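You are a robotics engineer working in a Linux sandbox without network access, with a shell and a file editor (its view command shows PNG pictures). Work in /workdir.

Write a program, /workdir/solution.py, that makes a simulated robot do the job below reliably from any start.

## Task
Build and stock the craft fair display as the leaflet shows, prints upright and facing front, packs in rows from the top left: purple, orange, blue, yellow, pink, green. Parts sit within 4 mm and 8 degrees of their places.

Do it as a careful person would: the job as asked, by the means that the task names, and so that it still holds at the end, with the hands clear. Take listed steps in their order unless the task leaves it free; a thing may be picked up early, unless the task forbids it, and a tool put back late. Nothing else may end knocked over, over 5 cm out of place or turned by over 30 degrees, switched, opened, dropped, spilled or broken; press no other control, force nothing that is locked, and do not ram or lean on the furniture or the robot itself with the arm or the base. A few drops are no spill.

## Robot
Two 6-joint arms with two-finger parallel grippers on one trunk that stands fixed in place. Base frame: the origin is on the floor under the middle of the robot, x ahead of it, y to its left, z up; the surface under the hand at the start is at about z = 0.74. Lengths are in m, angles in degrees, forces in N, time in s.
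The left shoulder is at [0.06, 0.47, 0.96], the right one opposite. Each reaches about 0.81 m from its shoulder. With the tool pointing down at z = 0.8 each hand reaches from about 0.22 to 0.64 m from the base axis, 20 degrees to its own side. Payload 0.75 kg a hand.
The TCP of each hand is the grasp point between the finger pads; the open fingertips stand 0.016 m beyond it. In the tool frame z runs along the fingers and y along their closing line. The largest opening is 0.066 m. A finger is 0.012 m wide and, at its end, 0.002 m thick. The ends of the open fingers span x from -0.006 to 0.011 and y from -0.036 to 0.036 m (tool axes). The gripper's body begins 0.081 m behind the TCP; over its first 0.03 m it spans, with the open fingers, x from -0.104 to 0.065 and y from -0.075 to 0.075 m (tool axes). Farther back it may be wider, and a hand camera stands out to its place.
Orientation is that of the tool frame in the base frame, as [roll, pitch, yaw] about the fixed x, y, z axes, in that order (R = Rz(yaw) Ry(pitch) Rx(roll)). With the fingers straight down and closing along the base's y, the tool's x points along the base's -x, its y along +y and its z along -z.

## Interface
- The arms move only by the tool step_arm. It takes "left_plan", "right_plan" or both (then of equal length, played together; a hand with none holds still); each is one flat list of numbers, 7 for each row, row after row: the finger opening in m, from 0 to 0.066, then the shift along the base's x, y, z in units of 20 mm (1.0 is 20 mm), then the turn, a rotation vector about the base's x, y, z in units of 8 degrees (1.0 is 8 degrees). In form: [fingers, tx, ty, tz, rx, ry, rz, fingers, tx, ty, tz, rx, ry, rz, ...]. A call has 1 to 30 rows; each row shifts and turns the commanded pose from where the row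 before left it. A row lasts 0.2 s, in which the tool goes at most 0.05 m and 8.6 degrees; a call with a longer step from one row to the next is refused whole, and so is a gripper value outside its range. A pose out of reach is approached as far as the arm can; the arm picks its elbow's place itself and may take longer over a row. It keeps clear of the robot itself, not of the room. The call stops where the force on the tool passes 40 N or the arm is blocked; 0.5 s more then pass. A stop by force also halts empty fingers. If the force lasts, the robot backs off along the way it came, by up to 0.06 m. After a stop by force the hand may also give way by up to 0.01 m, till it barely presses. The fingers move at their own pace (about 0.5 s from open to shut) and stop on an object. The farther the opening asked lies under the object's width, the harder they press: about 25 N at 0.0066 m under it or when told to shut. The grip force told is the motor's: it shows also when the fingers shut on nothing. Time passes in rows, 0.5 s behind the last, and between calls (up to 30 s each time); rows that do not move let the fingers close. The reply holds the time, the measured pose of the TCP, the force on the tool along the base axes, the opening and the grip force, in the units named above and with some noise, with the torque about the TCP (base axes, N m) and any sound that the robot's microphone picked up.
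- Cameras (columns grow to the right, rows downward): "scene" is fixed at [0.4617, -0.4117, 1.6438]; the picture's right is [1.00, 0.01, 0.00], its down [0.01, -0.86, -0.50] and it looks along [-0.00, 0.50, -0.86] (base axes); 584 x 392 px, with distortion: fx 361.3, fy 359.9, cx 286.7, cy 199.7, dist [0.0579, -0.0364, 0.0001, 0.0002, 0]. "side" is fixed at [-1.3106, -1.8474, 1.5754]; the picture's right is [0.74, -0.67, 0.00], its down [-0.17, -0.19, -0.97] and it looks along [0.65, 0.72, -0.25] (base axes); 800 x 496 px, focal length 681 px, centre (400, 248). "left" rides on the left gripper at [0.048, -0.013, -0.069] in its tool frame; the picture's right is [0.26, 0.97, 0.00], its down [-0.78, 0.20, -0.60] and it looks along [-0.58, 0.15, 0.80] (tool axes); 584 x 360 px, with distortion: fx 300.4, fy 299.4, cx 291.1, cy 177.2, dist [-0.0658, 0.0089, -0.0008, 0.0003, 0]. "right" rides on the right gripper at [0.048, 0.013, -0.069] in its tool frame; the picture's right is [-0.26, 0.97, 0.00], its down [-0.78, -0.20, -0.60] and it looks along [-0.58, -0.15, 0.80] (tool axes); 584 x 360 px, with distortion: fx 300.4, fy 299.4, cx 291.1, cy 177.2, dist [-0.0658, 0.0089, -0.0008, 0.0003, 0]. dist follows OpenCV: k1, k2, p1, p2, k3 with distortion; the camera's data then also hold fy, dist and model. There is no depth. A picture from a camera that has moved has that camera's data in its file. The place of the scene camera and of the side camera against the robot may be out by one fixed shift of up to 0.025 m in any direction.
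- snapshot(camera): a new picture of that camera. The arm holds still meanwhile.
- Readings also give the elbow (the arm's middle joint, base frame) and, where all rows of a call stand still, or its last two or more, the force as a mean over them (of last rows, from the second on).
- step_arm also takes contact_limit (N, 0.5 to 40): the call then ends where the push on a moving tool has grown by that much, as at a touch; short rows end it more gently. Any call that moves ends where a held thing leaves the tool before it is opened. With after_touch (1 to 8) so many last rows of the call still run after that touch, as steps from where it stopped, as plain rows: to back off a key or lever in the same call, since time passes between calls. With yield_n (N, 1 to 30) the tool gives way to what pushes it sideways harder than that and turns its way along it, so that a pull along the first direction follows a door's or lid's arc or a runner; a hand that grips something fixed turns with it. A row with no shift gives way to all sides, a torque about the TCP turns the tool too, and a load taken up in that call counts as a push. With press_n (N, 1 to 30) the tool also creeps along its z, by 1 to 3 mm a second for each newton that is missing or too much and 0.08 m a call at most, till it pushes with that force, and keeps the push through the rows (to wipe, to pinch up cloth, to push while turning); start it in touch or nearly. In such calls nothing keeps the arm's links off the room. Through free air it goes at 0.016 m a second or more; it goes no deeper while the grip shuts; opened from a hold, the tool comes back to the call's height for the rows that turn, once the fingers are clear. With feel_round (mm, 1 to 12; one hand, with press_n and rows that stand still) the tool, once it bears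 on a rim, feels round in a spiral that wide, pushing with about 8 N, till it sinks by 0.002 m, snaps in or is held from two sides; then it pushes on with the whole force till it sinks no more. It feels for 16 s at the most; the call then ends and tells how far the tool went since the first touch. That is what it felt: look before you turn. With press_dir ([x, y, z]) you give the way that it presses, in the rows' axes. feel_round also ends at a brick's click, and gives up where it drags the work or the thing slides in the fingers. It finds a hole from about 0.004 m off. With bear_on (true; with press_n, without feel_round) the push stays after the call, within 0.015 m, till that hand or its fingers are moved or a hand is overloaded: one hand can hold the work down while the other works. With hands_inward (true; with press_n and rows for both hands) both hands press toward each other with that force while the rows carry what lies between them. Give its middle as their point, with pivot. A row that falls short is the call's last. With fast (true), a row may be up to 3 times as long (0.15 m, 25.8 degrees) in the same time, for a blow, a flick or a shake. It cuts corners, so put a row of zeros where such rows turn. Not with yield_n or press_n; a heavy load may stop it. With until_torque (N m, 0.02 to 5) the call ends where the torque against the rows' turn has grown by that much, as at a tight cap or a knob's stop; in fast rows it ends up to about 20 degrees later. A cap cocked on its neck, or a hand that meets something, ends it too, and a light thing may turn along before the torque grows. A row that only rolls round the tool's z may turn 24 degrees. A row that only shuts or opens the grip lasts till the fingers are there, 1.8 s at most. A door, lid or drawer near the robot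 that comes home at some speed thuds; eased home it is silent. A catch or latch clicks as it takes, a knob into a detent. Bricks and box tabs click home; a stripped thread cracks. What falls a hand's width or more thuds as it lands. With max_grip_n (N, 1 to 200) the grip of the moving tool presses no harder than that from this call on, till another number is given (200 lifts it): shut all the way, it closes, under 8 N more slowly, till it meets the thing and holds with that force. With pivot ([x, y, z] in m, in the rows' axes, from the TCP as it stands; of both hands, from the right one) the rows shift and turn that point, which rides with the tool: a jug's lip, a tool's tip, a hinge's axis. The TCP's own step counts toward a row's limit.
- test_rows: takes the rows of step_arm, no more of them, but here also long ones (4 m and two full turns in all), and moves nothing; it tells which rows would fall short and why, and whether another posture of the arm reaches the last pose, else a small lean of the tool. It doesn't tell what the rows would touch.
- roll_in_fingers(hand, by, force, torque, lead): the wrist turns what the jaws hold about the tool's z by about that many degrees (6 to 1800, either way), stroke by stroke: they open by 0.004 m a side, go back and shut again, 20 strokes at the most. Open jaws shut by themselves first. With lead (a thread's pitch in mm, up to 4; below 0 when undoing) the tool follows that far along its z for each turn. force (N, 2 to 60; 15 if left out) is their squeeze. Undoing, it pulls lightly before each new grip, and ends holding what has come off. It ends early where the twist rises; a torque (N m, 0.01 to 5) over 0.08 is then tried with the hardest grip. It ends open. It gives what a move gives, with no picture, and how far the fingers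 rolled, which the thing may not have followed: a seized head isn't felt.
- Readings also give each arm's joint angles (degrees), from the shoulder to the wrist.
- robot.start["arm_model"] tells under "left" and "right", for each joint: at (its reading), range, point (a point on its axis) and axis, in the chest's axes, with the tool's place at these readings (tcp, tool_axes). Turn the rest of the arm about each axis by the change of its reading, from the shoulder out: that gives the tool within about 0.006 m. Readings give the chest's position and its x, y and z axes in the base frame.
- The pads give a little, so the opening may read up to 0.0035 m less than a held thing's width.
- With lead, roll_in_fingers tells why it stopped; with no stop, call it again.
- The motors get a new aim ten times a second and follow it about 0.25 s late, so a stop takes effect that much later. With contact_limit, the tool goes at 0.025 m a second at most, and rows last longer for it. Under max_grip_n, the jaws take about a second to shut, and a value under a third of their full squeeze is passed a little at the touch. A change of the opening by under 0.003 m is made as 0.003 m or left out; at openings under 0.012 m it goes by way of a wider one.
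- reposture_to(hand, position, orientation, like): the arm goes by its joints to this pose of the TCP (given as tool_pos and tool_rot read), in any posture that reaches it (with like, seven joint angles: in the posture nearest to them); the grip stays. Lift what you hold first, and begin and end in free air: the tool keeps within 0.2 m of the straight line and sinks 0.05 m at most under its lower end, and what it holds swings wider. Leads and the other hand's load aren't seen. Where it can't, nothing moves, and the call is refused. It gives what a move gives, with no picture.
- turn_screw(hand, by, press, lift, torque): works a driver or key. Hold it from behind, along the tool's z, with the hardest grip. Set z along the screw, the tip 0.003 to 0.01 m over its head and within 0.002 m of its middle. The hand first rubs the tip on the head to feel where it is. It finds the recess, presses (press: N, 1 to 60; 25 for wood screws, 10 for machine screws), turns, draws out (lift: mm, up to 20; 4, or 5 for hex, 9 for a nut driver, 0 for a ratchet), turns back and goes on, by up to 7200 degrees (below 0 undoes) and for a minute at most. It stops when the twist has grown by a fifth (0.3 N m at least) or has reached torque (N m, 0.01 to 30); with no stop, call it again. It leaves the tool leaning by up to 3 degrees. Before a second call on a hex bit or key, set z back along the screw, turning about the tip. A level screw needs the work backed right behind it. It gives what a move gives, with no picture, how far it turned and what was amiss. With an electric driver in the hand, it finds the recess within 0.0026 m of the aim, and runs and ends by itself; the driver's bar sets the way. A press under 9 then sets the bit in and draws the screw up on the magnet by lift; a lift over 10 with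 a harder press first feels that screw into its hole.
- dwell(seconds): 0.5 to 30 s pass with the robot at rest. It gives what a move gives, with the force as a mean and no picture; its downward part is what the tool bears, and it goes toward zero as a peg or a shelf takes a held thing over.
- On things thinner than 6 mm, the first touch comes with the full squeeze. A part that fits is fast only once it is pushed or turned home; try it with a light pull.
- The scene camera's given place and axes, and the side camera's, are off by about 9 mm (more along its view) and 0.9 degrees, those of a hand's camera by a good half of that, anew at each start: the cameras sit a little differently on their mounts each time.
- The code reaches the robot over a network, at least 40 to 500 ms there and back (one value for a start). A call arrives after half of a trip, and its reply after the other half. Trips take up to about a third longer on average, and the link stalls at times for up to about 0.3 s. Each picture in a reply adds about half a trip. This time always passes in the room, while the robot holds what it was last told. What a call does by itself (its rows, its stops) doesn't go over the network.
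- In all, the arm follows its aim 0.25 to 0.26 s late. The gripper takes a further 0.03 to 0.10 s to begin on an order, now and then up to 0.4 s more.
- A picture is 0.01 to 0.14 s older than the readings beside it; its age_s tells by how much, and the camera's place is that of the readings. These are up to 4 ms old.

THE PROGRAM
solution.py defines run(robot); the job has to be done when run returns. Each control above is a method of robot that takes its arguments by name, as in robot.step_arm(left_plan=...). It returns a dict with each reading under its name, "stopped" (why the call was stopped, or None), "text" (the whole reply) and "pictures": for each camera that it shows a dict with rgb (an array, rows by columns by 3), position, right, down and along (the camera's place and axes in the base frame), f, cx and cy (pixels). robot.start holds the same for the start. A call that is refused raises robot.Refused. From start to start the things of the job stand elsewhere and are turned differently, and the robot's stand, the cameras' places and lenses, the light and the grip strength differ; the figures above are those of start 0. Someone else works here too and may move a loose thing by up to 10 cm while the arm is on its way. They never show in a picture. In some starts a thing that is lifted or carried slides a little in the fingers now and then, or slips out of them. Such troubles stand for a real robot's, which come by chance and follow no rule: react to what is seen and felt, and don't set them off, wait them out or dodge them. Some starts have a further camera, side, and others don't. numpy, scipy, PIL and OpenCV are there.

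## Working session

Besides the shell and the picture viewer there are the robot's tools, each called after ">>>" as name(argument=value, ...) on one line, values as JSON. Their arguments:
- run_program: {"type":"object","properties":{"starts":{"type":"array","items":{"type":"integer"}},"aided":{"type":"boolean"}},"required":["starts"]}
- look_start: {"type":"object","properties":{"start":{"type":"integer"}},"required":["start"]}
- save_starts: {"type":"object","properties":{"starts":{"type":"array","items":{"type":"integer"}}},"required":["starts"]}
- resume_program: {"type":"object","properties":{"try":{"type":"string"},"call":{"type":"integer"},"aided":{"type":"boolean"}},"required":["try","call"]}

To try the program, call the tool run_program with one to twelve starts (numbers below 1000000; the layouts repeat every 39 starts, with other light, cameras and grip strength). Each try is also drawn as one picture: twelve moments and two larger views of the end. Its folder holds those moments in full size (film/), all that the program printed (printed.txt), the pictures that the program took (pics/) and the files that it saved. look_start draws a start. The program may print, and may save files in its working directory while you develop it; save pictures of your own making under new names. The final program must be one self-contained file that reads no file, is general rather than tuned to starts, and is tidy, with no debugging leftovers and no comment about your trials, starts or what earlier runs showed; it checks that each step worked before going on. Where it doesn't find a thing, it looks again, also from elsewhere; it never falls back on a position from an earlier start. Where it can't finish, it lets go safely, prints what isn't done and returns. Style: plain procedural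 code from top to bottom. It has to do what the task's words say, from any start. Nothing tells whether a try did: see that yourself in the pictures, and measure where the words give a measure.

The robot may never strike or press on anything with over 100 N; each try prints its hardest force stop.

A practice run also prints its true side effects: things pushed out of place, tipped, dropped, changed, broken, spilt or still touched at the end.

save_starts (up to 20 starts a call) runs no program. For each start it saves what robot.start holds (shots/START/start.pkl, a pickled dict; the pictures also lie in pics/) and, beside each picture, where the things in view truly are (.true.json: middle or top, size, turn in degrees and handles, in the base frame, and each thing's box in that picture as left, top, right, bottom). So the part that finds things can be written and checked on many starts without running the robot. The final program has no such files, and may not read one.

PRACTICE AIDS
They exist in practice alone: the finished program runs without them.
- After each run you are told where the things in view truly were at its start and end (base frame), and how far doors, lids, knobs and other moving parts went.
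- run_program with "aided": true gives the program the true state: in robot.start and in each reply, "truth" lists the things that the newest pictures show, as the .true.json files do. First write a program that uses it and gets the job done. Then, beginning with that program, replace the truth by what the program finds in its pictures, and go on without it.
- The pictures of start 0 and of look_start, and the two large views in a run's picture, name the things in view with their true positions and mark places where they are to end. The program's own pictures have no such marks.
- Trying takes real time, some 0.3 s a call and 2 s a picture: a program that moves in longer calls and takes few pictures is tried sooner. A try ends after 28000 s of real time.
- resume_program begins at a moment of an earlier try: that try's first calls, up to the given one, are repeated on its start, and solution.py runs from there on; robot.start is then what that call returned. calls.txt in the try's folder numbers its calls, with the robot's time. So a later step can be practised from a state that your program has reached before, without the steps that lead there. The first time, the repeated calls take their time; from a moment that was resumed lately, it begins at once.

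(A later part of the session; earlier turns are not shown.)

>>> run_program(starts=[202,203,204,205,206,207,208,209,211,213,214,215])

```text
start 202: the program ran to its end; ended at 899 s after 406 calls; force stops 0; side effects: none; picture: runs/048_start202/film.png
truly, at the start (base frame, m): stepped side middle [0.511, -0.099, 0.831], turned -90.0 degrees; stepped side middle [0.511, -0.147, 0.831], turned -90.0 degrees; slotted shelf middle [0.331, 0.266, 0.759], turned -85.0 degrees; slotted shelf middle [0.62, 0.452, 0.759], turned -88.0 degrees; slotted shelf middle [0.518, 0.479, 0.759], turned -93.0 degrees; navy sign middle [0.58, 0.416, 0.782], turned -90.0 degrees; pink sticker pack middle [0.57, -0.209, 0.781], turned -90.0 degrees; green sticker pack middle [0.38, -0.287, 0.781], turned -90.0 degrees; blue sticker pack middle [0.57, -0.287, 0.781], turned -90.0 degrees; yellow sticker pack middle [0.475, -0.209, 0.781], turned -90.0 degrees; purple sticker pack middle [0.38, -0.209, 0.781], turned -90.0 degrees; orange sticker pack middle [0.475, -0.287, 0.781], turned -90.0 degrees; price tag middle [0.365, 0.236, 0.78], turned -90.0 degrees; purple tester spray middle [0.309, -0.25, 0.799], turned 152.0 degrees; display board middle [0.465, 0.106, 0.752], turned -90.0 degrees; display base middle [0.495, 0.106, 0.755], turned -90.0 degrees
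truly, at the end (base frame, m): stepped side middle [0.496, 0.191, 0.831], turned -90.0 degrees; stepped side middle [0.496, 0.021, 0.831], turned -90.0 degrees; slotted shelf middle [0.485, 0.106, 0.804], turned -90.0 degrees; slotted shelf middle [0.524, 0.106, 0.828], turned 90.0 degrees; slotted shelf middle [0.448, 0.106, 0.78], turned -90.0 degrees; navy sign middle [0.556, 0.105, 0.908], turned -90.0 degrees; pink sticker pack middle [0.449, 0.145, 0.808], turned -90.0 degrees; green sticker pack middle [0.448, 0.067, 0.808], turned -90.0 degrees; blue sticker pack middle [0.486, 0.145, 0.832], turned -90.0 degrees; yellow sticker pack middle [0.485, 0.067, 0.832], turned -90.0 degrees; purple sticker pack middle [0.525, 0.146, 0.856], turned -90.0 degrees; orange sticker pack middle [0.525, 0.066, 0.856], turned -90.0 degrees; price tag middle [0.448, 0.247, 0.78], turned -90.0 degrees; purple tester spray middle [0.454, -0.043, 0.803], turned -90.0 degrees
The display is built and stocked.

start 203: the program ran to its end; ended at 813 s after 393 calls; force stops 0; side effects: none; picture: runs/048_start203/film.png
truly, at the start (base frame, m): stepped side middle [0.511, -0.149, 0.831], turned -90.0 degrees; stepped side middle [0.511, -0.197, 0.831], turned -90.0 degrees; slotted shelf middle [0.38, 0.37, 0.759], turned -88.0 degrees; slotted shelf middle [0.321, 0.362, 0.759], turned -91.0 degrees; slotted shelf middle [0.498, 0.353, 0.759], turned -57.0 degrees; navy sign middle [0.58, 0.366, 0.782], turned -90.0 degrees; pink sticker pack middle [0.57, -0.259, 0.781], turned -90.0 degrees; green sticker pack middle [0.38, -0.337, 0.781], turned -90.0 degrees; blue sticker pack middle [0.57, -0.337, 0.781], turned -90.0 degrees; yellow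 sticker pack middle [0.475, -0.259, 0.781], turned -90.0 degrees; purple sticker pack middle [0.38, -0.259, 0.781], turned -90.0 degrees; orange sticker pack middle [0.475, -0.337, 0.781], turned -90.0 degrees; price tag middle [0.365, 0.186, 0.78], turned -90.0 degrees; purple tester spray middle [0.325, -0.35, 0.799], turned 17.0 degrees; display base middle [0.495, 0.056, 0.755], turned -90.0 degrees; display board middle [0.465, 0.056, 0.752], turned -90.0 degrees
truly, at the end (base frame, m): stepped side middle [0.496, 0.141, 0.831], turned -90.0 degrees; stepped side middle [0.496, -0.029, 0.831], turned -90.0 degrees; slotted shelf middle [0.485, 0.057, 0.804], turned -90.0 degrees; slotted shelf middle [0.524, 0.056, 0.828], turned 90.0 degrees; slotted shelf middle [0.448, 0.056, 0.78], turned -90.0 degrees; navy sign middle [0.556, 0.055, 0.908], turned -90.0 degrees; pink sticker pack middle [0.449, 0.095, 0.808], turned -90.0 degrees; green sticker pack middle [0.449, 0.016, 0.808], turned -90.0 degrees; blue sticker pack middle [0.486, 0.097, 0.832], turned -90.0 degrees; yellow sticker pack middle [0.485, 0.016, 0.832], turned -89.0 degrees; purple sticker pack middle [0.525, 0.095, 0.856], turned -90.0 degrees; orange sticker pack middle [0.524, 0.016, 0.856], turned -90.0 degrees; price tag middle [0.448, 0.196, 0.78], turned -90.0 degrees; purple tester spray middle [0.454, -0.093, 0.803], turned -90.0 degrees
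The display is built and stocked.

start 204: the program ran to its end; ended at 727 s after 396 calls; force stops 0; side effects: none; picture: runs/048_start204/film.png
truly, at the start (base frame, m): stepped side middle [0.511, -0.149, 0.831], turned -90.0 degrees; stepped side middle [0.511, -0.197, 0.831], turned -90.0 degrees; slotted shelf middle [0.337, 0.373, 0.759], turned 65.0 degrees; slotted shelf middle [0.426, 0.433, 0.759], turned 89.0 degrees; slotted shelf middle [0.648, 0.325, 0.75], turned 90.0 degrees; navy sign middle [0.58, 0.366, 0.782], turned -90.0 degrees; pink sticker pack middle [0.57, -0.259, 0.781], turned -90.0 degrees; green sticker pack middle [0.38, -0.337, 0.781], turned -90.0 degrees; blue sticker pack middle [0.57, -0.337, 0.781], turned -90.0 degrees; yellow sticker pack middle [0.475, -0.259, 0.781], turned -90.0 degrees; purple sticker pack middle [0.38, -0.259, 0.781], turned -90.0 degrees; orange sticker pack middle [0.475, -0.337, 0.781], turned -90.0 degrees; price tag middle [0.365, 0.186, 0.78], turned -90.0 degrees; purple tester spray middle [0.317, -0.276, 0.799], turned -115.0 degrees; display base middle [0.495, 0.056, 0.755], turned -90.0 degrees; display board middle [0.465, 0.056, 0.752], turned -90.0 degrees
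truly, at the end (base frame, m): stepped side middle [0.496, 0.141, 0.831], turned -90.0 degrees; stepped side middle [0.496, -0.029, 0.831], turned -90.0 degrees; slotted shelf middle [0.448, 0.055, 0.78], turned 90.0 degrees; slotted shelf middle [0.486, 0.055, 0.804], turned 90.0 degrees; slotted shelf middle [0.524, 0.055, 0.828], turned 90.0 degrees; navy sign middle [0.556, 0.056, 0.908], turned -90.0 degrees; pink sticker pack middle [0.448, 0.094, 0.808], turned -90.0 degrees; green sticker pack middle [0.448, 0.015, 0.808], turned -90.0 degrees; blue sticker pack middle [0.486, 0.094, 0.832], turned -90.0 degrees; yellow sticker pack middle [0.486, 0.015, 0.832], turned -90.0 degrees; purple sticker pack middle [0.525, 0.094, 0.856], turned -90.0 degrees; orange sticker pack middle [0.524, 0.014, 0.856], turned -90.0 degrees; price tag middle [0.448, 0.197, 0.78], turned -90.0 degrees; purple tester spray middle [0.453, -0.094, 0.803], turned -90.0 degrees
The display is built and stocked.

start 205: the program ran to its end; ended at 722 s after 402 calls; force stops 0; side effects: none; picture: runs/048_start205/film.png
truly, at the start (base frame, m): stepped side middle [0.511, -0.099, 0.831], turned -90.0 degrees; stepped side middle [0.511, -0.147, 0.831], turned -90.0 degrees; slotted shelf middle [0.311, 0.472, 0.759], turned -80.0 degrees; slotted shelf middle [0.435, 0.418, 0.759], turned -90.0 degrees; slotted shelf middle [0.49, 0.416, 0.759], turned -92.0 degrees; navy sign middle [0.58, 0.416, 0.782], turned -90.0 degrees; pink sticker pack middle [0.57, -0.209, 0.781], turned -90.0 degrees; green sticker pack middle [0.38, -0.287, 0.781], turned -90.0 degrees; blue sticker pack middle [0.57, -0.287, 0.781], turned -90.0 degrees; yellow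 sticker pack middle [0.475, -0.209, 0.781], turned -90.0 degrees; purple sticker pack middle [0.38, -0.209, 0.781], turned -90.0 degrees; orange sticker pack middle [0.475, -0.287, 0.781], turned -90.0 degrees; price tag middle [0.365, 0.236, 0.78], turned -90.0 degrees; purple tester spray middle [0.324, 0.078, 0.799], turned -134.0 degrees; display base middle [0.495, 0.106, 0.755], turned -90.0 degrees; display board middle [0.465, 0.106, 0.752], turned -90.0 degrees
truly, at the end (base frame, m): stepped side middle [0.495, 0.191, 0.831], turned -90.0 degrees; stepped side middle [0.495, 0.021, 0.831], turned -90.0 degrees; slotted shelf middle [0.523, 0.106, 0.828], turned -90.0 degrees; slotted shelf middle [0.485, 0.106, 0.804], turned -90.0 degrees; slotted shelf middle [0.447, 0.105, 0.78], turned -90.0 degrees; navy sign middle [0.555, 0.106, 0.908], turned -90.0 degrees; pink sticker pack middle [0.447, 0.144, 0.808], turned -90.0 degrees; green sticker pack middle [0.447, 0.066, 0.808], turned -90.0 degrees; blue sticker pack middle [0.485, 0.146, 0.832], turned -90.0 degrees; yellow sticker pack middle [0.485, 0.066, 0.832], turned -90.0 degrees; purple sticker pack middle [0.524, 0.146, 0.856], turned -90.0 degrees; orange sticker pack middle [0.524, 0.067, 0.856], turned -90.0 degrees; price tag middle [0.446, 0.246, 0.78], turned -90.0 degrees; purple tester spray middle [0.453, -0.043, 0.803], turned -90.0 degrees
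tester spray: the spray needs another grip
The display is built and stocked.

start 206: the program ran to its end; ended at 726 s after 363 calls; force stops 0; side effects: none; picture: runs/048_start206/film.png
truly, at the start (base frame, m): stepped side middle [0.511, -0.149, 0.831], turned -90.0 degrees; stepped side middle [0.511, -0.197, 0.831], turned -90.0 degrees; slotted shelf middle [0.326, 0.423, 0.759], turned 55.0 degrees; slotted shelf middle [0.321, 0.138, 0.759], turned -81.0 degrees; slotted shelf middle [0.534, 0.429, 0.759], turned 88.0 degrees; navy sign middle [0.58, 0.366, 0.782], turned -90.0 degrees; pink sticker pack middle [0.57, -0.259, 0.781], turned -90.0 degrees; green sticker pack middle [0.38, -0.337, 0.781], turned -90.0 degrees; blue sticker pack middle [0.57, -0.337, 0.781], turned -90.0 degrees; yellow sticker pack middle [0.475, -0.259, 0.781], turned -90.0 degrees; purple sticker pack middle [0.38, -0.259, 0.781], turned -90.0 degrees; orange sticker pack middle [0.475, -0.337, 0.781], turned -90.0 degrees; price tag middle [0.365, 0.186, 0.78], turned -90.0 degrees; purple tester spray middle [0.324, -0.126, 0.799], turned -109.0 degrees; display board middle [0.465, 0.056, 0.752], turned -90.0 degrees; display base middle [0.495, 0.056, 0.755], turned -90.0 degrees
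truly, at the end (base frame, m): stepped side middle [0.496, -0.029, 0.831], turned -90.0 degrees; stepped side middle [0.496, 0.141, 0.831], turned -90.0 degrees; slotted shelf middle [0.448, 0.055, 0.78], turned 90.0 degrees; slotted shelf middle [0.486, 0.055, 0.804], turned 90.0 degrees; slotted shelf middle [0.524, 0.056, 0.828], turned 90.0 degrees; navy sign middle [0.556, 0.055, 0.908], turned -90.0 degrees; pink sticker pack middle [0.448, 0.094, 0.808], turned -90.0 degrees; green sticker pack middle [0.449, 0.016, 0.808], turned -90.0 degrees; blue sticker pack middle [0.487, 0.094, 0.832], turned -90.0 degrees; yellow sticker pack middle [0.486, 0.015, 0.832], turned -90.0 degrees; purple sticker pack middle [0.525, 0.096, 0.856], turned -90.0 degrees; orange sticker pack middle [0.525, 0.017, 0.856], turned -90.0 degrees; price tag middle [0.447, 0.198, 0.78], turned -90.0 degrees; purple tester spray middle [0.454, -0.093, 0.803], turned -90.0 degrees
The display is built and stocked.

start 207: the program ran to its end; ended at 715 s after 391 calls; force stops 0; side effects: none; picture: runs/048_start207/film.png
truly, at the start (base frame, m): stepped side middle [0.511, -0.149, 0.831], turned -90.0 degrees; stepped side middle [0.511, -0.197, 0.831], turned -90.0 degrees; slotted shelf middle [0.544, 0.398, 0.759], turned -89.0 degrees; slotted shelf middle [0.435, 0.368, 0.759], turned -90.0 degrees; slotted shelf middle [0.333, 0.372, 0.759], turned -85.0 degrees; navy sign middle [0.58, 0.366, 0.782], turned -90.0 degrees; pink sticker pack middle [0.57, -0.259, 0.781], turned -90.0 degrees; green sticker pack middle [0.38, -0.337, 0.781], turned -90.0 degrees; blue sticker pack middle [0.57, -0.337, 0.781], turned -90.0 degrees; yellow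 sticker pack middle [0.475, -0.259, 0.781], turned -90.0 degrees; purple sticker pack middle [0.38, -0.259, 0.781], turned -90.0 degrees; orange sticker pack middle [0.475, -0.337, 0.781], turned -90.0 degrees; price tag middle [0.365, 0.186, 0.78], turned -90.0 degrees; purple tester spray middle [0.317, -0.329, 0.799], turned 50.0 degrees; display board middle [0.465, 0.056, 0.752], turned -90.0 degrees; display base middle [0.495, 0.056, 0.755], turned -90.0 degrees
truly, at the end (base frame, m): stepped side middle [0.496, 0.141, 0.831], turned -90.0 degrees; stepped side middle [0.496, -0.029, 0.831], turned -90.0 degrees; slotted shelf middle [0.524, 0.056, 0.828], turned -90.0 degrees; slotted shelf middle [0.447, 0.056, 0.78], turned -90.0 degrees; slotted shelf middle [0.486, 0.056, 0.804], turned -90.0 degrees; navy sign middle [0.556, 0.056, 0.908], turned -90.0 degrees; pink sticker pack middle [0.447, 0.096, 0.808], turned -90.0 degrees; green sticker pack middle [0.447, 0.017, 0.808], turned -90.0 degrees; blue sticker pack middle [0.486, 0.095, 0.832], turned -90.0 degrees; yellow sticker pack middle [0.486, 0.016, 0.832], turned -90.0 degrees; purple sticker pack middle [0.525, 0.096, 0.856], turned -90.0 degrees; orange sticker pack middle [0.525, 0.015, 0.856], turned -90.0 degrees; price tag middle [0.447, 0.197, 0.78], turned -90.0 degrees; purple tester spray middle [0.453, -0.093, 0.803], turned -90.0 degrees
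The display is built and stocked.

start 208: the program ran to its end; ended at 650 s after 374 calls; force stops 0; side effects: none; picture: runs/048_start208/film.png
truly, at the start (base frame, m): stepped side middle [0.511, -0.149, 0.831], turned -90.0 degrees; stepped side middle [0.511, -0.197, 0.831], turned -90.0 degrees; slotted shelf middle [0.333, 0.375, 0.759], turned 60.0 degrees; slotted shelf middle [0.448, 0.379, 0.759], turned -91.0 degrees; slotted shelf middle [0.49, 0.366, 0.759], turned -92.0 degrees; navy sign middle [0.58, 0.366, 0.782], turned -90.0 degrees; pink sticker pack middle [0.57, -0.259, 0.781], turned -90.0 degrees; green sticker pack middle [0.38, -0.337, 0.781], turned -90.0 degrees; blue sticker pack middle [0.57, -0.337, 0.781], turned -90.0 degrees; yellow sticker pack middle [0.475, -0.259, 0.781], turned -90.0 degrees; purple sticker pack middle [0.38, -0.259, 0.781], turned -90.0 degrees; orange sticker pack middle [0.475, -0.337, 0.781], turned -90.0 degrees; price tag middle [0.365, 0.186, 0.78], turned -90.0 degrees; purple tester spray middle [0.615, -0.084, 0.799], turned -124.0 degrees; display base middle [0.495, 0.056, 0.755], turned -90.0 degrees; display board middle [0.465, 0.056, 0.752], turned -90.0 degrees
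truly, at the end (base frame, m): stepped side middle [0.496, 0.141, 0.831], turned -90.0 degrees; stepped side middle [0.496, -0.029, 0.831], turned -90.0 degrees; slotted shelf middle [0.448, 0.056, 0.78], turned 90.0 degrees; slotted shelf middle [0.524, 0.055, 0.828], turned -90.0 degrees; slotted shelf middle [0.485, 0.055, 0.804], turned -90.0 degrees; navy sign middle [0.556, 0.056, 0.908], turned -90.0 degrees; pink sticker pack middle [0.449, 0.095, 0.808], turned -90.0 degrees; green sticker pack middle [0.449, 0.015, 0.808], turned -90.0 degrees; blue sticker pack middle [0.485, 0.095, 0.832], turned -89.0 degrees; yellow sticker pack middle [0.486, 0.016, 0.832], turned -90.0 degrees; purple sticker pack middle [0.525, 0.095, 0.856], turned -90.0 degrees; orange sticker pack middle [0.525, 0.016, 0.856], turned -90.0 degrees; price tag middle [0.447, 0.197, 0.78], turned -89.0 degrees; purple tester spray middle [0.452, -0.094, 0.803], turned -90.0 degrees
The display is built and stocked.

start 209: the program ran to its end; ended at 854 s after 534 calls; force stops 0; side effects: none; picture: runs/048_start209/film.png
truly, at the start (base frame, m): stepped side middle [0.511, -0.149, 0.831], turned -90.0 degrees; stepped side middle [0.511, -0.197, 0.831], turned -90.0 degrees; slotted shelf middle [0.38, 0.37, 0.759], turned -88.0 degrees; slotted shelf middle [0.325, 0.365, 0.759], turned -85.0 degrees; slotted shelf middle [0.49, 0.366, 0.759], turned -92.0 degrees; navy sign middle [0.58, 0.366, 0.782], turned -90.0 degrees; pink sticker pack middle [0.57, -0.259, 0.781], turned -90.0 degrees; green sticker pack middle [0.38, -0.337, 0.781], turned -90.0 degrees; blue sticker pack middle [0.57, -0.337, 0.781], turned -90.0 degrees; yellow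 sticker pack middle [0.475, -0.259, 0.781], turned -90.0 degrees; purple sticker pack middle [0.38, -0.259, 0.781], turned -90.0 degrees; orange sticker pack middle [0.475, -0.337, 0.781], turned -90.0 degrees; price tag middle [0.365, 0.186, 0.78], turned -90.0 degrees; purple tester spray middle [0.319, -0.351, 0.799], turned -158.0 degrees; display board middle [0.465, 0.056, 0.752], turned -90.0 degrees; display base middle [0.495, 0.056, 0.755], turned -90.0 degrees
truly, at the end (base frame, m): stepped side middle [0.494, 0.141, 0.831], turned -89.0 degrees; stepped side middle [0.495, -0.029, 0.831], turned -89.0 degrees; slotted shelf middle [0.485, 0.056, 0.804], turned -90.0 degrees; slotted shelf middle [0.522, 0.057, 0.828], turned 90.0 degrees; slotted shelf middle [0.446, 0.055, 0.78], turned -90.0 degrees; navy sign middle [0.554, 0.058, 0.908], turned -90.0 degrees; pink sticker pack middle [0.445, 0.094, 0.808], turned -90.0 degrees; green sticker pack middle [0.446, 0.016, 0.808], turned -90.0 degrees; blue sticker pack middle [0.485, 0.095, 0.832], turned -90.0 degrees; yellow sticker pack middle [0.485, 0.015, 0.832], turned -90.0 degrees; purple sticker pack middle [0.523, 0.098, 0.856], turned -90.0 degrees; orange sticker pack middle [0.522, 0.017, 0.856], turned -90.0 degrees; price tag middle [0.445, 0.196, 0.78], turned -89.0 degrees; purple tester spray middle [0.453, -0.093, 0.803], turned -90.0 degrees
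price tag: the tag does not go in
price tag: the tag does not go in
The display is built and stocked.

start 211: the program ran to its end; ended at 887 s after 416 calls; force stops 0; side effects: none; picture: runs/048_start211/film.png
truly, at the start (base frame, m): stepped side middle [0.511, -0.149, 0.831], turned -90.0 degrees; stepped side middle [0.511, -0.197, 0.831], turned -90.0 degrees; slotted shelf middle [0.34, 0.365, 0.759], turned -77.0 degrees; slotted shelf middle [0.435, 0.368, 0.759], turned -90.0 degrees; slotted shelf middle [0.532, 0.424, 0.759], turned 102.0 degrees; navy sign middle [0.58, 0.366, 0.782], turned -90.0 degrees; pink sticker pack middle [0.57, -0.259, 0.781], turned -90.0 degrees; green sticker pack middle [0.38, -0.337, 0.781], turned -90.0 degrees; blue sticker pack middle [0.57, -0.337, 0.781], turned -90.0 degrees; yellow sticker pack middle [0.475, -0.259, 0.781], turned -90.0 degrees; purple sticker pack middle [0.38, -0.259, 0.781], turned -90.0 degrees; orange sticker pack middle [0.475, -0.337, 0.781], turned -90.0 degrees; price tag middle [0.365, 0.186, 0.78], turned -90.0 degrees; purple tester spray middle [0.32, 0.052, 0.799], turned 82.0 degrees; display board middle [0.465, 0.056, 0.752], turned -90.0 degrees; display base middle [0.495, 0.056, 0.755], turned -90.0 degrees
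truly, at the end (base frame, m): stepped side middle [0.496, 0.141, 0.831], turned -90.0 degrees; stepped side middle [0.496, -0.029, 0.831], turned -90.0 degrees; slotted shelf middle [0.524, 0.056, 0.828], turned -90.0 degrees; slotted shelf middle [0.448, 0.055, 0.78], turned -90.0 degrees; slotted shelf middle [0.486, 0.056, 0.804], turned 90.0 degrees; navy sign middle [0.556, 0.055, 0.908], turned -90.0 degrees; pink sticker pack middle [0.449, 0.096, 0.808], turned -90.0 degrees; green sticker pack middle [0.449, 0.016, 0.808], turned -90.0 degrees; blue sticker pack middle [0.487, 0.096, 0.832], turned -90.0 degrees; yellow sticker pack middle [0.487, 0.017, 0.832], turned -90.0 degrees; purple sticker pack middle [0.525, 0.096, 0.856], turned -90.0 degrees; orange sticker pack middle [0.525, 0.016, 0.856], turned -90.0 degrees; price tag middle [0.447, 0.196, 0.78], turned -90.0 degrees; purple tester spray middle [0.454, -0.093, 0.803], turned -90.0 degrees
tester spray: the part is not found
tester spray: the spray needs another grip
The display is built and stocked.

start 213: the program ran to its end; ended at 695 s after 385 calls; force stops 0; side effects: none; picture: runs/048_start213/film.png
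truly, at the start (base frame, m): stepped side middle [0.511, -0.149, 0.831], turned -90.0 degrees; stepped side middle [0.511, -0.197, 0.831], turned -90.0 degrees; slotted shelf middle [0.38, 0.37, 0.759], turned -88.0 degrees; slotted shelf middle [0.437, 0.424, 0.759], turned -96.0 degrees; slotted shelf middle [0.325, 0.406, 0.759], turned -90.0 degrees; navy sign middle [0.58, 0.366, 0.782], turned -90.0 degrees; pink sticker pack middle [0.57, -0.259, 0.781], turned -90.0 degrees; green sticker pack middle [0.38, -0.337, 0.781], turned -90.0 degrees; blue sticker pack middle [0.57, -0.337, 0.781], turned -90.0 degrees; yellow sticker pack middle [0.475, -0.259, 0.781], turned -90.0 degrees; purple sticker pack middle [0.38, -0.259, 0.781], turned -90.0 degrees; orange sticker pack middle [0.475, -0.337, 0.781], turned -90.0 degrees; price tag middle [0.365, 0.186, 0.78], turned -90.0 degrees; purple tester spray middle [0.326, -0.315, 0.799], turned 44.0 degrees; display board middle [0.465, 0.056, 0.752], turned -90.0 degrees; display base middle [0.495, 0.056, 0.755], turned -90.0 degrees
truly, at the end (base frame, m): stepped side middle [0.496, 0.141, 0.831], turned -90.0 degrees; stepped side middle [0.496, -0.029, 0.831], turned -90.0 degrees; slotted shelf middle [0.486, 0.056, 0.804], turned -90.0 degrees; slotted shelf middle [0.448, 0.056, 0.78], turned -90.0 degrees; slotted shelf middle [0.524, 0.056, 0.828], turned -90.0 degrees; navy sign middle [0.556, 0.055, 0.908], turned -90.0 degrees; pink sticker pack middle [0.448, 0.095, 0.808], turned -90.0 degrees; green sticker pack middle [0.447, 0.017, 0.808], turned -90.0 degrees; blue sticker pack middle [0.486, 0.096, 0.832], turned -89.0 degrees; yellow sticker pack middle [0.486, 0.017, 0.832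], turned -90.0 degrees; purple sticker pack middle [0.524, 0.095, 0.856], turned -90.0 degrees; orange sticker pack middle [0.524, 0.015, 0.856], turned -90.0 degrees; price tag middle [0.447, 0.197, 0.78], turned -90.0 degrees; purple tester spray middle [0.454, -0.093, 0.803], turned -91.0 degrees
The display is built and stocked.

start 214: the program ran to its end; ended at 704 s after 388 calls; force stops 0; side effects: none; picture: runs/048_start214/film.png
truly, at the start (base frame, m): stepped side middle [0.511, -0.099, 0.831], turned -90.0 degrees; stepped side middle [0.511, -0.147, 0.831], turned -90.0 degrees; slotted shelf middle [0.364, 0.474, 0.759], turned 100.0 degrees; slotted shelf middle [0.434, 0.466, 0.759], turned 88.0 degrees; slotted shelf middle [0.49, 0.416, 0.759], turned -92.0 degrees; navy sign middle [0.58, 0.416, 0.782], turned -90.0 degrees; pink sticker pack middle [0.57, -0.209, 0.781], turned -90.0 degrees; green sticker pack middle [0.38, -0.287, 0.781], turned -90.0 degrees; blue sticker pack middle [0.57, -0.287, 0.781], turned -90.0 degrees; yellow sticker pack middle [0.475, -0.209, 0.781], turned -90.0 degrees; purple sticker pack middle [0.38, -0.209, 0.781], turned -90.0 degrees; orange sticker pack middle [0.475, -0.287, 0.781], turned -90.0 degrees; price tag middle [0.365, 0.236, 0.78], turned -90.0 degrees; purple tester spray middle [0.338, 0.063, 0.799], turned -65.0 degrees; display base middle [0.495, 0.106, 0.755], turned -90.0 degrees; display board middle [0.465, 0.106, 0.752], turned -90.0 degrees
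truly, at the end (base frame, m): stepped side middle [0.496, 0.191, 0.831], turned -90.0 degrees; stepped side middle [0.496, 0.021, 0.831], turned -90.0 degrees; slotted shelf middle [0.524, 0.106, 0.828], turned 90.0 degrees; slotted shelf middle [0.486, 0.105, 0.804], turned 90.0 degrees; slotted shelf middle [0.448, 0.105, 0.78], turned -90.0 degrees; navy sign middle [0.556, 0.105, 0.908], turned -90.0 degrees; pink sticker pack middle [0.449, 0.145, 0.808], turned -90.0 degrees; green sticker pack middle [0.449, 0.066, 0.808], turned -90.0 degrees; blue sticker pack middle [0.487, 0.145, 0.832], turned -90.0 degrees; yellow sticker pack middle [0.486, 0.065, 0.832], turned -90.0 degrees; purple sticker pack middle [0.525, 0.146, 0.856], turned -90.0 degrees; orange sticker pack middle [0.525, 0.066, 0.856], turned -90.0 degrees; price tag middle [0.448, 0.246, 0.78], turned -90.0 degrees; purple tester spray middle [0.453, -0.043, 0.803], turned -91.0 degrees
The display is built and stocked.

start 215: the program ran to its end; ended at 702 s after 375 calls; force stops 0; side effects: none; picture: runs/048_start215/film.png
truly, at the start (base frame, m): stepped side middle [0.511, -0.149, 0.831], turned -90.0 degrees; stepped side middle [0.511, -0.197, 0.831], turned -90.0 degrees; slotted shelf middle [0.344, 0.334, 0.759], turned -112.0 degrees; slotted shelf middle [0.435, 0.368, 0.759], turned -90.0 degrees; slotted shelf middle [0.49, 0.366, 0.759], turned -92.0 degrees; navy sign middle [0.58, 0.366, 0.782], turned -90.0 degrees; pink sticker pack middle [0.57, -0.259, 0.781], turned -90.0 degrees; green sticker pack middle [0.38, -0.337, 0.781], turned -90.0 degrees; blue sticker pack middle [0.57, -0.337, 0.781], turned -90.0 degrees; yellow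 sticker pack middle [0.475, -0.259, 0.781], turned -90.0 degrees; purple sticker pack middle [0.38, -0.259, 0.781], turned -90.0 degrees; orange sticker pack middle [0.475, -0.337, 0.781], turned -90.0 degrees; price tag middle [0.365, 0.186, 0.78], turned -90.0 degrees; purple tester spray middle [0.628, -0.156, 0.799], turned 44.0 degrees; display base middle [0.495, 0.056, 0.755], turned -90.0 degrees; display board middle [0.465, 0.056, 0.752], turned -90.0 degrees
truly, at the end (base frame, m): stepped side middle [0.496, 0.141, 0.831], turned -90.0 degrees; stepped side middle [0.496, -0.029, 0.831], turned -90.0 degrees; slotted shelf middle [0.523, 0.057, 0.828], turned -90.0 degrees; slotted shelf middle [0.486, 0.056, 0.804], turned -90.0 degrees; slotted shelf middle [0.448, 0.056, 0.78], turned -90.0 degrees; navy sign middle [0.555, 0.057, 0.908], turned -90.0 degrees; pink sticker pack middle [0.448, 0.096, 0.808], turned -90.0 degrees; green sticker pack middle [0.448, 0.017, 0.808], turned -90.0 degrees; blue sticker pack middle [0.486, 0.095, 0.832], turned -90.0 degrees; yellow sticker pack middle [0.486, 0.017, 0.832], turned -90.0 degrees; purple sticker pack middle [0.523, 0.097, 0.856], turned -90.0 degrees; orange sticker pack middle [0.523, 0.018, 0.856], turned -90.0 degrees; price tag middle [0.447, 0.197, 0.78], turned -90.0 degrees; purple tester spray middle [0.453, -0.093, 0.803], turned -90.0 degrees
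The display is built and stocked.
```

```bash
cd /workdir; cmp solution.py /tmp/final_048.py && echo same; ls runs/048_start209 runs/048_start209/film; tail -n 190 runs/048_start209/calls.txt | cut -c1-170 | head -120
```

```text
same
runs/048_start209:
calls.txt
film
film.png
pics
printed.txt
solution.py

runs/048_start209/film:
00_0s.png
01_20s.png
02_83s.png
03_119s.png
04_157s.png
05_205s.png
06_257s.png
07_327s.png
08_407s.png
09_566s.png
10_712s.png
11_854s.png
345 586.3 s step_arm
346 587.9 s step_arm
347 589.3 s step_arm
348 590.6 s step_arm
349 590.7 s snapshot
350 590.8 s snapshot
351 593.2 s step_arm
352 594.8 s step_arm
353 594.8 s snapshot
354 595.0 s snapshot
355 601.4 s step_arm
356 601.4 s snapshot
357 604.2 s step_arm
358 605.8 s step_arm
359 607.2 s step_arm
360 608.8 s step_arm
361 615.7 s step_arm
362 617.1 s step_arm
363 617.2 s snapshot
364 617.3 s snapshot
365 620.6 s step_arm
366 621.6 s step_arm
367 622.8 s step_arm
368 624.0 s step_arm
369 625.6 s step_arm
370 626.8 s step_arm
371 626.8 s snapshot
372 627.0 s snapshot
373 629.8 s step_arm
374 632.2 s step_arm
375 632.2 s snapshot
376 632.4 s snapshot
377 641.1 s step_arm
378 642.7 s step_arm
379 642.8 s snapshot
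380 644.8 s step_arm
381 645.8 s step_arm
382 647.4 s step_arm
383 648.4 s step_arm
384 649.8 s step_arm
385 651.5 s step_arm
386 657.3 s step_arm
387 657.4 s snapshot
388 657.5 s snapshot
389 659.7 s step_arm
390 660.9 s step_arm
391 662.1 s step_arm
392 663.5 s step_arm
393 664.6 s step_arm
394 667.2 s step_arm
395 668.6 s step_arm
396 671.2 s step_arm
397 671.3 s snapshot
398 671.4 s snapshot
399 673.6 s step_arm
400 673.7 s snapshot
401 673.8 s snapshot
402 675.5 s step_arm
403 676.6 s step_arm
404 677.8 s step_arm
405 678.8 s step_arm
406 680.2 s step_arm
407 681.6 s step_arm
408 684.2 s step_arm
409 685.6 s step_arm
410 688.2 s step_arm
411 688.2 s snapshot
412 688.4 s snapshot
413 690.6 s step_arm
414 690.7 s snapshot
415 690.8 s snapshot
416 692.4 s step_arm
417 693.8 s step_arm
418 695.0 s step_arm
419 696.0 s step_arm
420 697.4 s step_arm
421 698.6 s step_arm
422 701.2 s step_arm
423 702.5 s step_arm
424 705.1 s step_arm
425 705.2 s snapshot
426 705.3 s snapshot
427 707.5 s step_arm
428 707.6 s snapshot
429 707.7 s snapshot
430 709.5 s step_arm
431 710.6 s step_arm
432 711.8 s step_arm
433 712.8 s step_arm
434 714.2 s step_arm
435 715.6 s step_arm
436 718.2 s step_arm
437 719.5 s step_arm
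438 722.1 s step_arm
439 722.2 s snapshot
440 722.3 s snapshot
441 724.5 s step_arm
442 725.9 s step_arm
443 731.0 s step_arm
444 731.1 s snapshot
445 731.2 s snapshot
446 733.5 s step_arm
447 734.8 s step_arm
448 736.0 s step_arm
449 737.4 s step_arm
450 738.6 s step_arm
451 741.2 s step_arm
452 742.4 s step_arm
453 745.0 s step_arm
454 745.0 s snapshot
455 745.1 s snapshot
456 747.3 s step_arm
457 747.4 s snapshot
458 747.5 s snapshot
459 749.1 s step_arm
460 750.3 s step_arm
461 751.5 s step_arm
462 752.9 s step_arm
463 754.1 s step_arm
464 756.7 s step_arm
```

View /workdir/runs/048_start209/film.png

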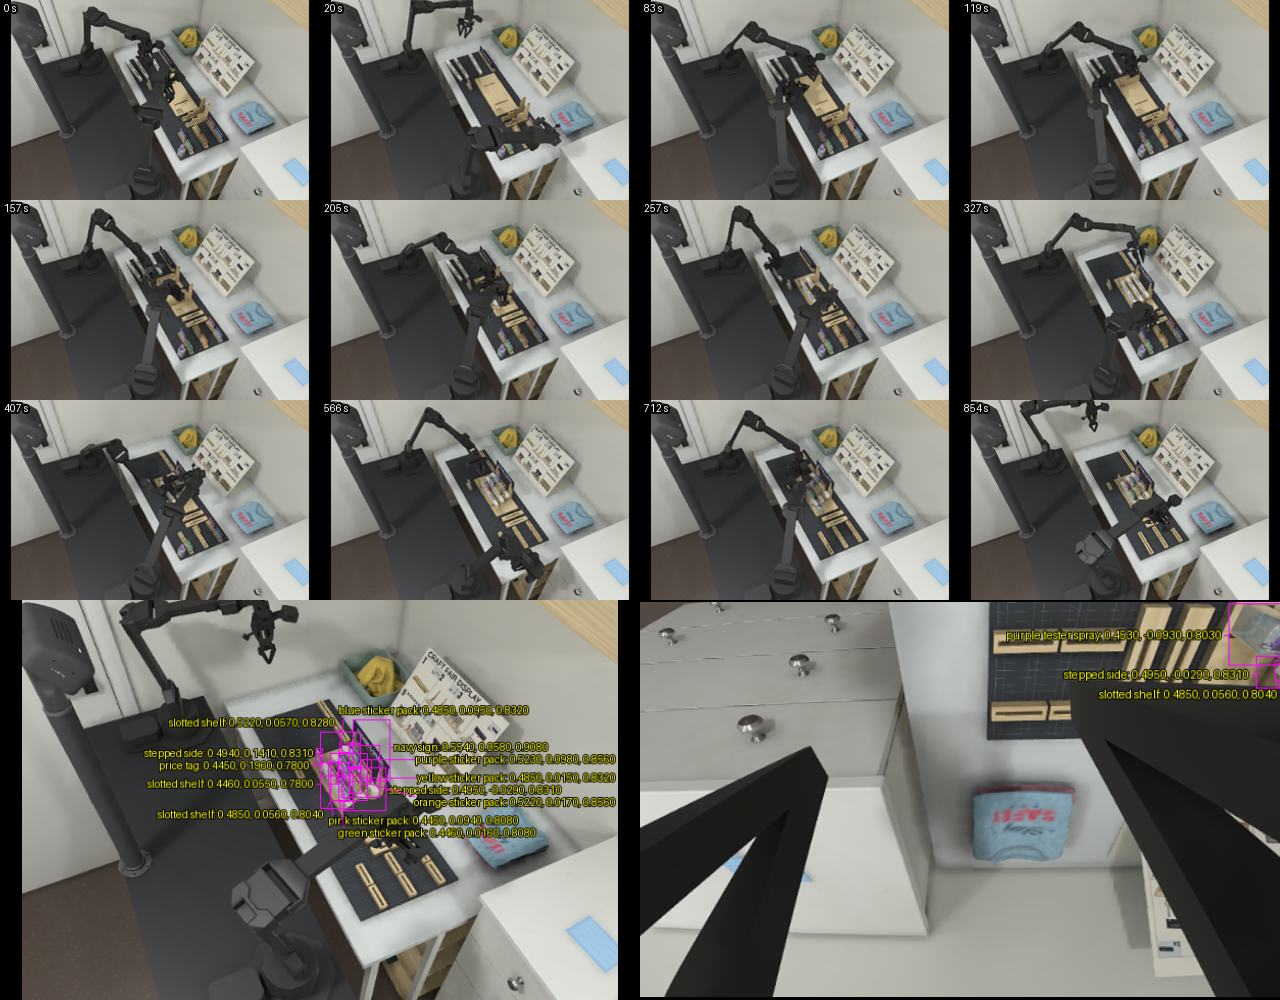

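```bash
cd /workdir; ls runs/048_start209/pics | grep png | tail -n 75 | tr '\n' ' '; tail -n 72 runs/048_start209/calls.txt | tr '\n' ';'; cat runs/048_start209/pics/$(ls runs/048_start209/pics | grep json | tail -n 30 | head -1); cat src/30_kit.py | sed -n 1,140p
```

```text
333_left.png 334_right.png 338_left.png 339_right.png 342_right.png 349_left.png 350_right.png 358_right.png 359_left.png 365_right.png 366_left.png 369_right.png 370_left.png 373_right.png 380_left.png 381_right.png 388_left.png 389_right.png 392_left.png 393_right.png 396_right.png 403_left.png 404_right.png 411_left.png 412_right.png 415_left.png 416_right.png 420_left.png 428_right.png 429_left.png 438_right.png 439_left.png 441_right.png 442_left.png 453_right.png 454_left.png 456_right.png 457_left.png 467_right.png 468_left.png 470_right.png 471_left.png 482_right.png 483_left.png 487_right.png 488_left.png 497_right.png 498_left.png 500_right.png 501_left.png 511_right.png 512_left.png 514_right.png 515_left.png 524_right.png 525_left.png 527_right.png 528_left.png 539_right.png 540_left.png 543_right.png 544_left.png 553_right.png 554_left.png 556_right.png 557_left.png 565_right.png 566_left.png 569_right.png 570_left.png 573_left.png 574_right.png 576_left.png 577_right.png 579_right.png 463 754.1 s step_arm;464 756.7 s step_arm;465 758.1 s step_arm;466 760.6 s step_arm;467 760.7 s snapshot;468 760.8 s snapshot;469 763.0 s step_arm;470 763.1 s snapshot;471 763.2 s snapshot;472 764.8 s step_arm;473 766.0 s step_arm;474 767.2 s step_arm;475 768.5 s step_arm;476 769.7 s step_arm;477 772.3 s step_arm;478 773.7 s step_arm;479 776.3 s step_arm;480 776.4 s snapshot;481 776.5 s snapshot;482 778.6 s step_arm;483 778.7 s snapshot;484 778.8 s snapshot;485 780.4 s step_arm;486 781.6 s step_arm;487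 782.8 s step_arm;488 783.8 s step_arm;489 785.2 s step_arm;490 786.5 s step_arm;491 789.1 s step_arm;492 790.3 s step_arm;493 792.9 s step_arm;494 793.0 s snapshot;495 793.1 s snapshot;496 795.4 s step_arm;497 798.5 s step_arm;498 798.5 s snapshot;499 798.7 s snapshot;500 801.1 s step_arm;501 802.3 s step_arm;502 803.4 s step_arm;503 805.0 s step_arm;504 806.2 s step_arm;505 808.8 s step_arm;506 810.2 s step_arm;507 812.8 s step_arm;508 812.9 s snapshot;509 813.0 s snapshot;510 815.3 s step_arm;511 815.4 s snapshot;512 815.5 s snapshot;513 817.4 s step_arm;514 818.6 s step_arm;515 819.8 s step_arm;516 821.2 s step_arm;517 822.3 s step_arm;518 824.9 s step_arm;519 826.1 s step_arm;520 826.2 s snapshot;521 826.3 s snapshot;522 828.6 s step_arm;523 830.6 s step_arm;524 830.7 s snapshot;525 830.8 s snapshot;526 835.1 s step_arm;527 835.2 s snapshot;528 835.4 s snapshot;529 840.1 s step_arm;530 840.2 s snapshot;531 840.6 s snapshot;532 843.6 s step_arm;533 843.7 s snapshot;534 854.2 s step_arm;{"position": [0.4321, 0.2608, 0.92], "right": [0.9563, 0.2843, -0.0672], "down": [0.2237, -0.5648, 0.7943], "along": [0.1879, -0.7747, -0.6038], "f": 300.4, "cx": 291.1, "cy": 177.2, "fy": 299.4, "dist": [-0.0658, 0.0089, -0.0008, 0.0003, 0], "model": "radial", "age_s": 0.109}
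# ---------------------------------------------------------------- the hand and the arm's links, as shapes

PAD, FINGERTIP = np.array([3.8, 0, 9.0]), np.array([3.8, 0, 16.2])
WIDE_OPEN = 66


@lru_cache(None)
def finger_shape(side):
    """A finger at zero opening, in the tool's frame."""
    mirror = np.array([1, side, 1])
    a, b, c, d = np.array([(-1.24, .14, 16.2), (8.79, .14, 16.2), (8.79, 1.85, 16.2), (-1.24, 1.85, 16.2)]) * mirror
    e, f, g, h = np.array([(-19.6, 5.1, -36), (18.96, 5.1, -36), (19.26, 24.3, -36), (-17, 24.3, -36)]) * mirror
    inner, outer, near, far = np.array([(0, -1, -.08), (0, 1, .33), (1, 0, .25), (-1, 0, .33)]) * mirror
    solids = [np.array([a, b, c, d, e, f, g, h]),
              np.vstack([[e, f, g, h], corners((-23, 27), (6, 27), (-48, -59)) * mirror]),
              corners((-19, 18), (7, 27), (-59, -75)) * mirror]
    edges = [edge(a, b, inner, Z), edge(a, e, inner, far), edge(c, g, near, outer), edge(b, f, inner, near)]
    return make_shape(solids, edges, DARK)


@lru_cache(None)
def palm_shape(side):
    wrist = [(x, y, z) for x, y in turn(Z, np.arange(8) * 45.0)[:, :2, 0] * 40 for z in (-138, -225)]
    mount = [(x, y, z) for y in (-24, 24) for x, z in [(-100, -99), (-62, -112), (-72, -138), (-112, -120)]]
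    plate = [(x, k * y, z) for x, y in [(-18, 74), (-43, 22)] for k in (-1, 1) for z in (-95, -104)]
    return make_shape([corners((-18, 20), (-74, 74), (-73, -102)), corners((-44, 20), (-22, 22), (-94, -140)),
                       corners((18, 66), (2 * side, 25 * side), (-68, -93)), np.array(mount), np.array(plate),
                       corners((-75, -30), (-16, 16), (-114, -140)), np.array(wrist)], [], DARK)


@lru_cache(None)
def palm_skin(side):
    return skin(palm_shape(side).solids, 9)


@lru_cache(None)
def hand_shape(side, opening):
    solids = [s + Y * k * opening / 2 for k in (-1, 1) for s in finger_shape(k).solids]
    shape = make_shape(solids + palm_shape(side).solids, [], DARK)
    shape.cloud = make_cloud(np.vstack([skin(solids, 5), palm_skin(side)]))
    return shape


@lru_cache(None)
def link_shapes():
    upper = make_shape([corners((-30, 30), (-40, 40), (0, 320)), corners((-30, 90), (-40, 40), (265, 335))], [], DARK)
    fore = make_shape([corners((-32, 32), (-36, 36), (-30, 325))], [], DARK)
    for shape in (upper, fore):
        shape.cloud = make_cloud(skin(shape.solids, 22))
    return upper, fore


@lru_cache(None)
def shoulder_shape():
    return make_shape([np.vstack([circle(55, z, 12) for z in (-122, 40)])], [], DARK)


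# ---------------------------------------------------------------- the kit
# The board's frame lies on the mat under the middle of the base: x to the back, y to the left, z up.
# A part's frame lies at the middle of its lower end, with the board's axes when the part is in its place.

STEPS = [(-48, 26), (-10, 50), (28, 74)]
SIDE_SLOTS = [85, -85]
SIGN_SLOT, TAG_SLOT, POCKET = (60, 0, 128), (-48, 141, 2), (-42.2, -141.8, 3.8)
RACKS = [(15, -205, 3), (15, -253, 3)]
SIGN_HOLDER, TAG_HOLDER = (85, 310, 2), (-130, 130, 2)
PACK_HOLDERS = [(x, y, 2) for x in (-115, -20, 75) for y in (-315, -393)]
SHELF_HEIGHT, NOTCH_DEPTH, PACK_DEPTH, HOLDER_DEPTH = 22, 5, 14, 12
PRINTED = ('sign', 'pack', 'tag')
PACK_HUES = {'purple': 272, 'orange': 22, 'blue': 208, 'yellow': 48, 'pink': 335, 'green': 140}


def fixture_shapes():
    """What stands fast on the table, by name."""
    slots = [e for y in SIDE_SLOTS for e in slot_edges((-45.5, 45.5), around(y, 3.5), 14, 1.5)]
    slots += slot_edges(around(TAG_SLOT[0], 2), around(TAG_SLOT[1], 23.5), 14, 1.5)
    slots += slot_edges(around(POCKET[0], 18.2), around(POCKET[1], 18.2), 14, 1.5)
    mat = [(-190, 130), (-435, 435), (-8, -0.4)]
    shapes = {'table': make_shape([corners((-236, 500), (-565, 573), (-40, -8))], [], LIGHT),
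              'mat': make_shape([corners(*mat)], [e for e in box_edges(*mat) if min(e[2], e[5]) > -4], DARK),
              'base': block((-76, 76), (-170, 170), (0, 14), WOODEN, slots)}
    holders = [(p, 72, 14, 13.8) for p in RACKS] + [(p, 11, 37, 13.8) for p in PACK_HOLDERS]
    holders += [(SIGN_HOLDER, 11, 117, 15.7), (TAG_HOLDER, 10.5, 29.5, 13.8)]
    for k, (p, x, y, top) in enumerate(holders):
        shapes[f'holder {k}'] = block(around(p[0], x), around(p[1], y), (0, top), WOODEN)
    return shapes


def room_shapes():
    """What stands round the mat and must not be touched: the wall, the chest, the basket, the leaflet and the shirts."""
    slope = [(x, y, z) for y in (-600, 600) for x, z in [(238, -8), (238, 40), (385, 280), (385, 900), (600, 900), (600, -8)]]
    solids = [corners((-900, 600), (592, 700), (-100, 900)), corners((20, 600), (-1500, -570), (-700, 165)),
              corners((220, 430), (320, 570), (-8, 115)), np.array(slope, float)]
    return [make_shape([solid], [], LIGHT) for solid in solids]


def side_shape():
    outline = [(-70, 11), (-45, 11), (-45, 0), (45, 0), (45, 11), (71, 11), (71, 161), (64.5, 161), (62.5, 159),
               (62.5, 137), (57.5, 137), (57.5, 159), (55.5, 161), (49.2, 161)]
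    pieces = [[(-45, 0), (45, 0), (45, 11), (-45, 11)], [(-70, 11), (71, 11), (71, 23), (-70, 23)],
              [(38.6, 71), (71, 71), (71, 137), (45.9, 137), (38.6, 85)],
              [(45.9, 137), (57.5, 137), (57.5, 161), (49.2, 161)], [(62.5, 137), (71, 137), (71, 161), (62.5, 161)]]
    for k, (x, z) in reversed(list(enumerate(STEPS))):
        z, front = z - 3, x - 24 if k else -70
        lip = [(x - 10.6, z), (x - 10.6, z + 8), (x - 12.6, z + 10), (front, z + 10)]
        outline += [(x + 10.6, z + 14), (x + 10.6, z)] + lip
        pieces.append(lip + [(front - 1.7 * (k > 0), z)])
        if k:
            pieces.append([(x - 27.4, z - 24), (71, z - 24), (71, z), (x - 25.7, z), (x - 27.4, z - 10)])
    solids = [np.array([(x, y, z) for x, z in piece for y in (-3, 3)], float) for piece in pieces]
    return make_shape(solids, prism_edges(outline, 1, -3, 3), WOODEN)


def notched_bar(half, height, depth, tone, more=()):
    """A shelf or the sign: it spans both sides, with a notch for each."""
    notch = [(-5.6, 0), (-3.8, 1.8), (-3.8, depth), (3.8, depth), (3.8, 1.8), (5.6, 0)]
    outline = [(-110, 0)] + [(c + y, z) for c in (-85, 85) for y, z in notch] + [(110, 0), (110, height), (-110, height)]
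    solids = [corners((-half, half), (-110, 110), (depth, height))]
    solids += [corners((-half, half), y, (0, depth)) for y in [(-110, -88.8), (-81.2, 81.2), (88.8, 110)]]
    return make_shape(solids, prism_edges(outline, 0, -half, half) + list(more), tone)


def spray_shape():
    """A square bottle with round corners, a collar, a cap, and a ring on its +x side. It tips easily, so it gets a wide berth."""
    def square(inset, z, count=24):
        return circle(7.5 - inset, z, count) + 9.3 * np.sign(circle(1, 0, count))

    rings = [[circle(1), square(1.8, 0), square(0, 1.4), square(0, 59.5), square(3, 61)],
             [circle(1, 66), circle(12, 66), circle(12, 79.5), circle(10.6, 79.5)],
             [circle(10.6, 80.5), circle(10.6, 100.8), circle(9.4, 102), circle(1, 102)],
             put(frame((22, 0, 77)) @ spin(1, -np.arange(0, 361, 22.5)), circle(1.05, 0, 8) + 9 * X)]
    edges = [e for row in rings for e in round_edges(row)]
    edges += [edge(a, b, a + b - 132 * Z, a + b - 132 * Z, Z, rule=4, runs_on=9)
              for a, b in zip(circle(12, 66), np.roll(circle(12, 66), 1, 0))]
    solids = [np.vstack(row) for row in [(square(0, 0.5, 8), square(0, 59.5, 8), circle(9, 65, 8)),
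                                         (circle(12, 66, 12), circle(12, 79.5, 12)), (circle(10.6, 79.5, 12), circle(10.6, 101.5, 12))]]
    shape = make_shape(solids, edges, MIXED)
    shape.bulk = make_shape(solids + [corners((11, 32.2), (-1.5, 1.5), (66.5, 87.5))], [], MIXED)
    shape.berth = make_shape(shape.bulk.solids + [np.vstack([circle(15, 66, 12), circle(15, 107, 12)])], [], MIXED)
```

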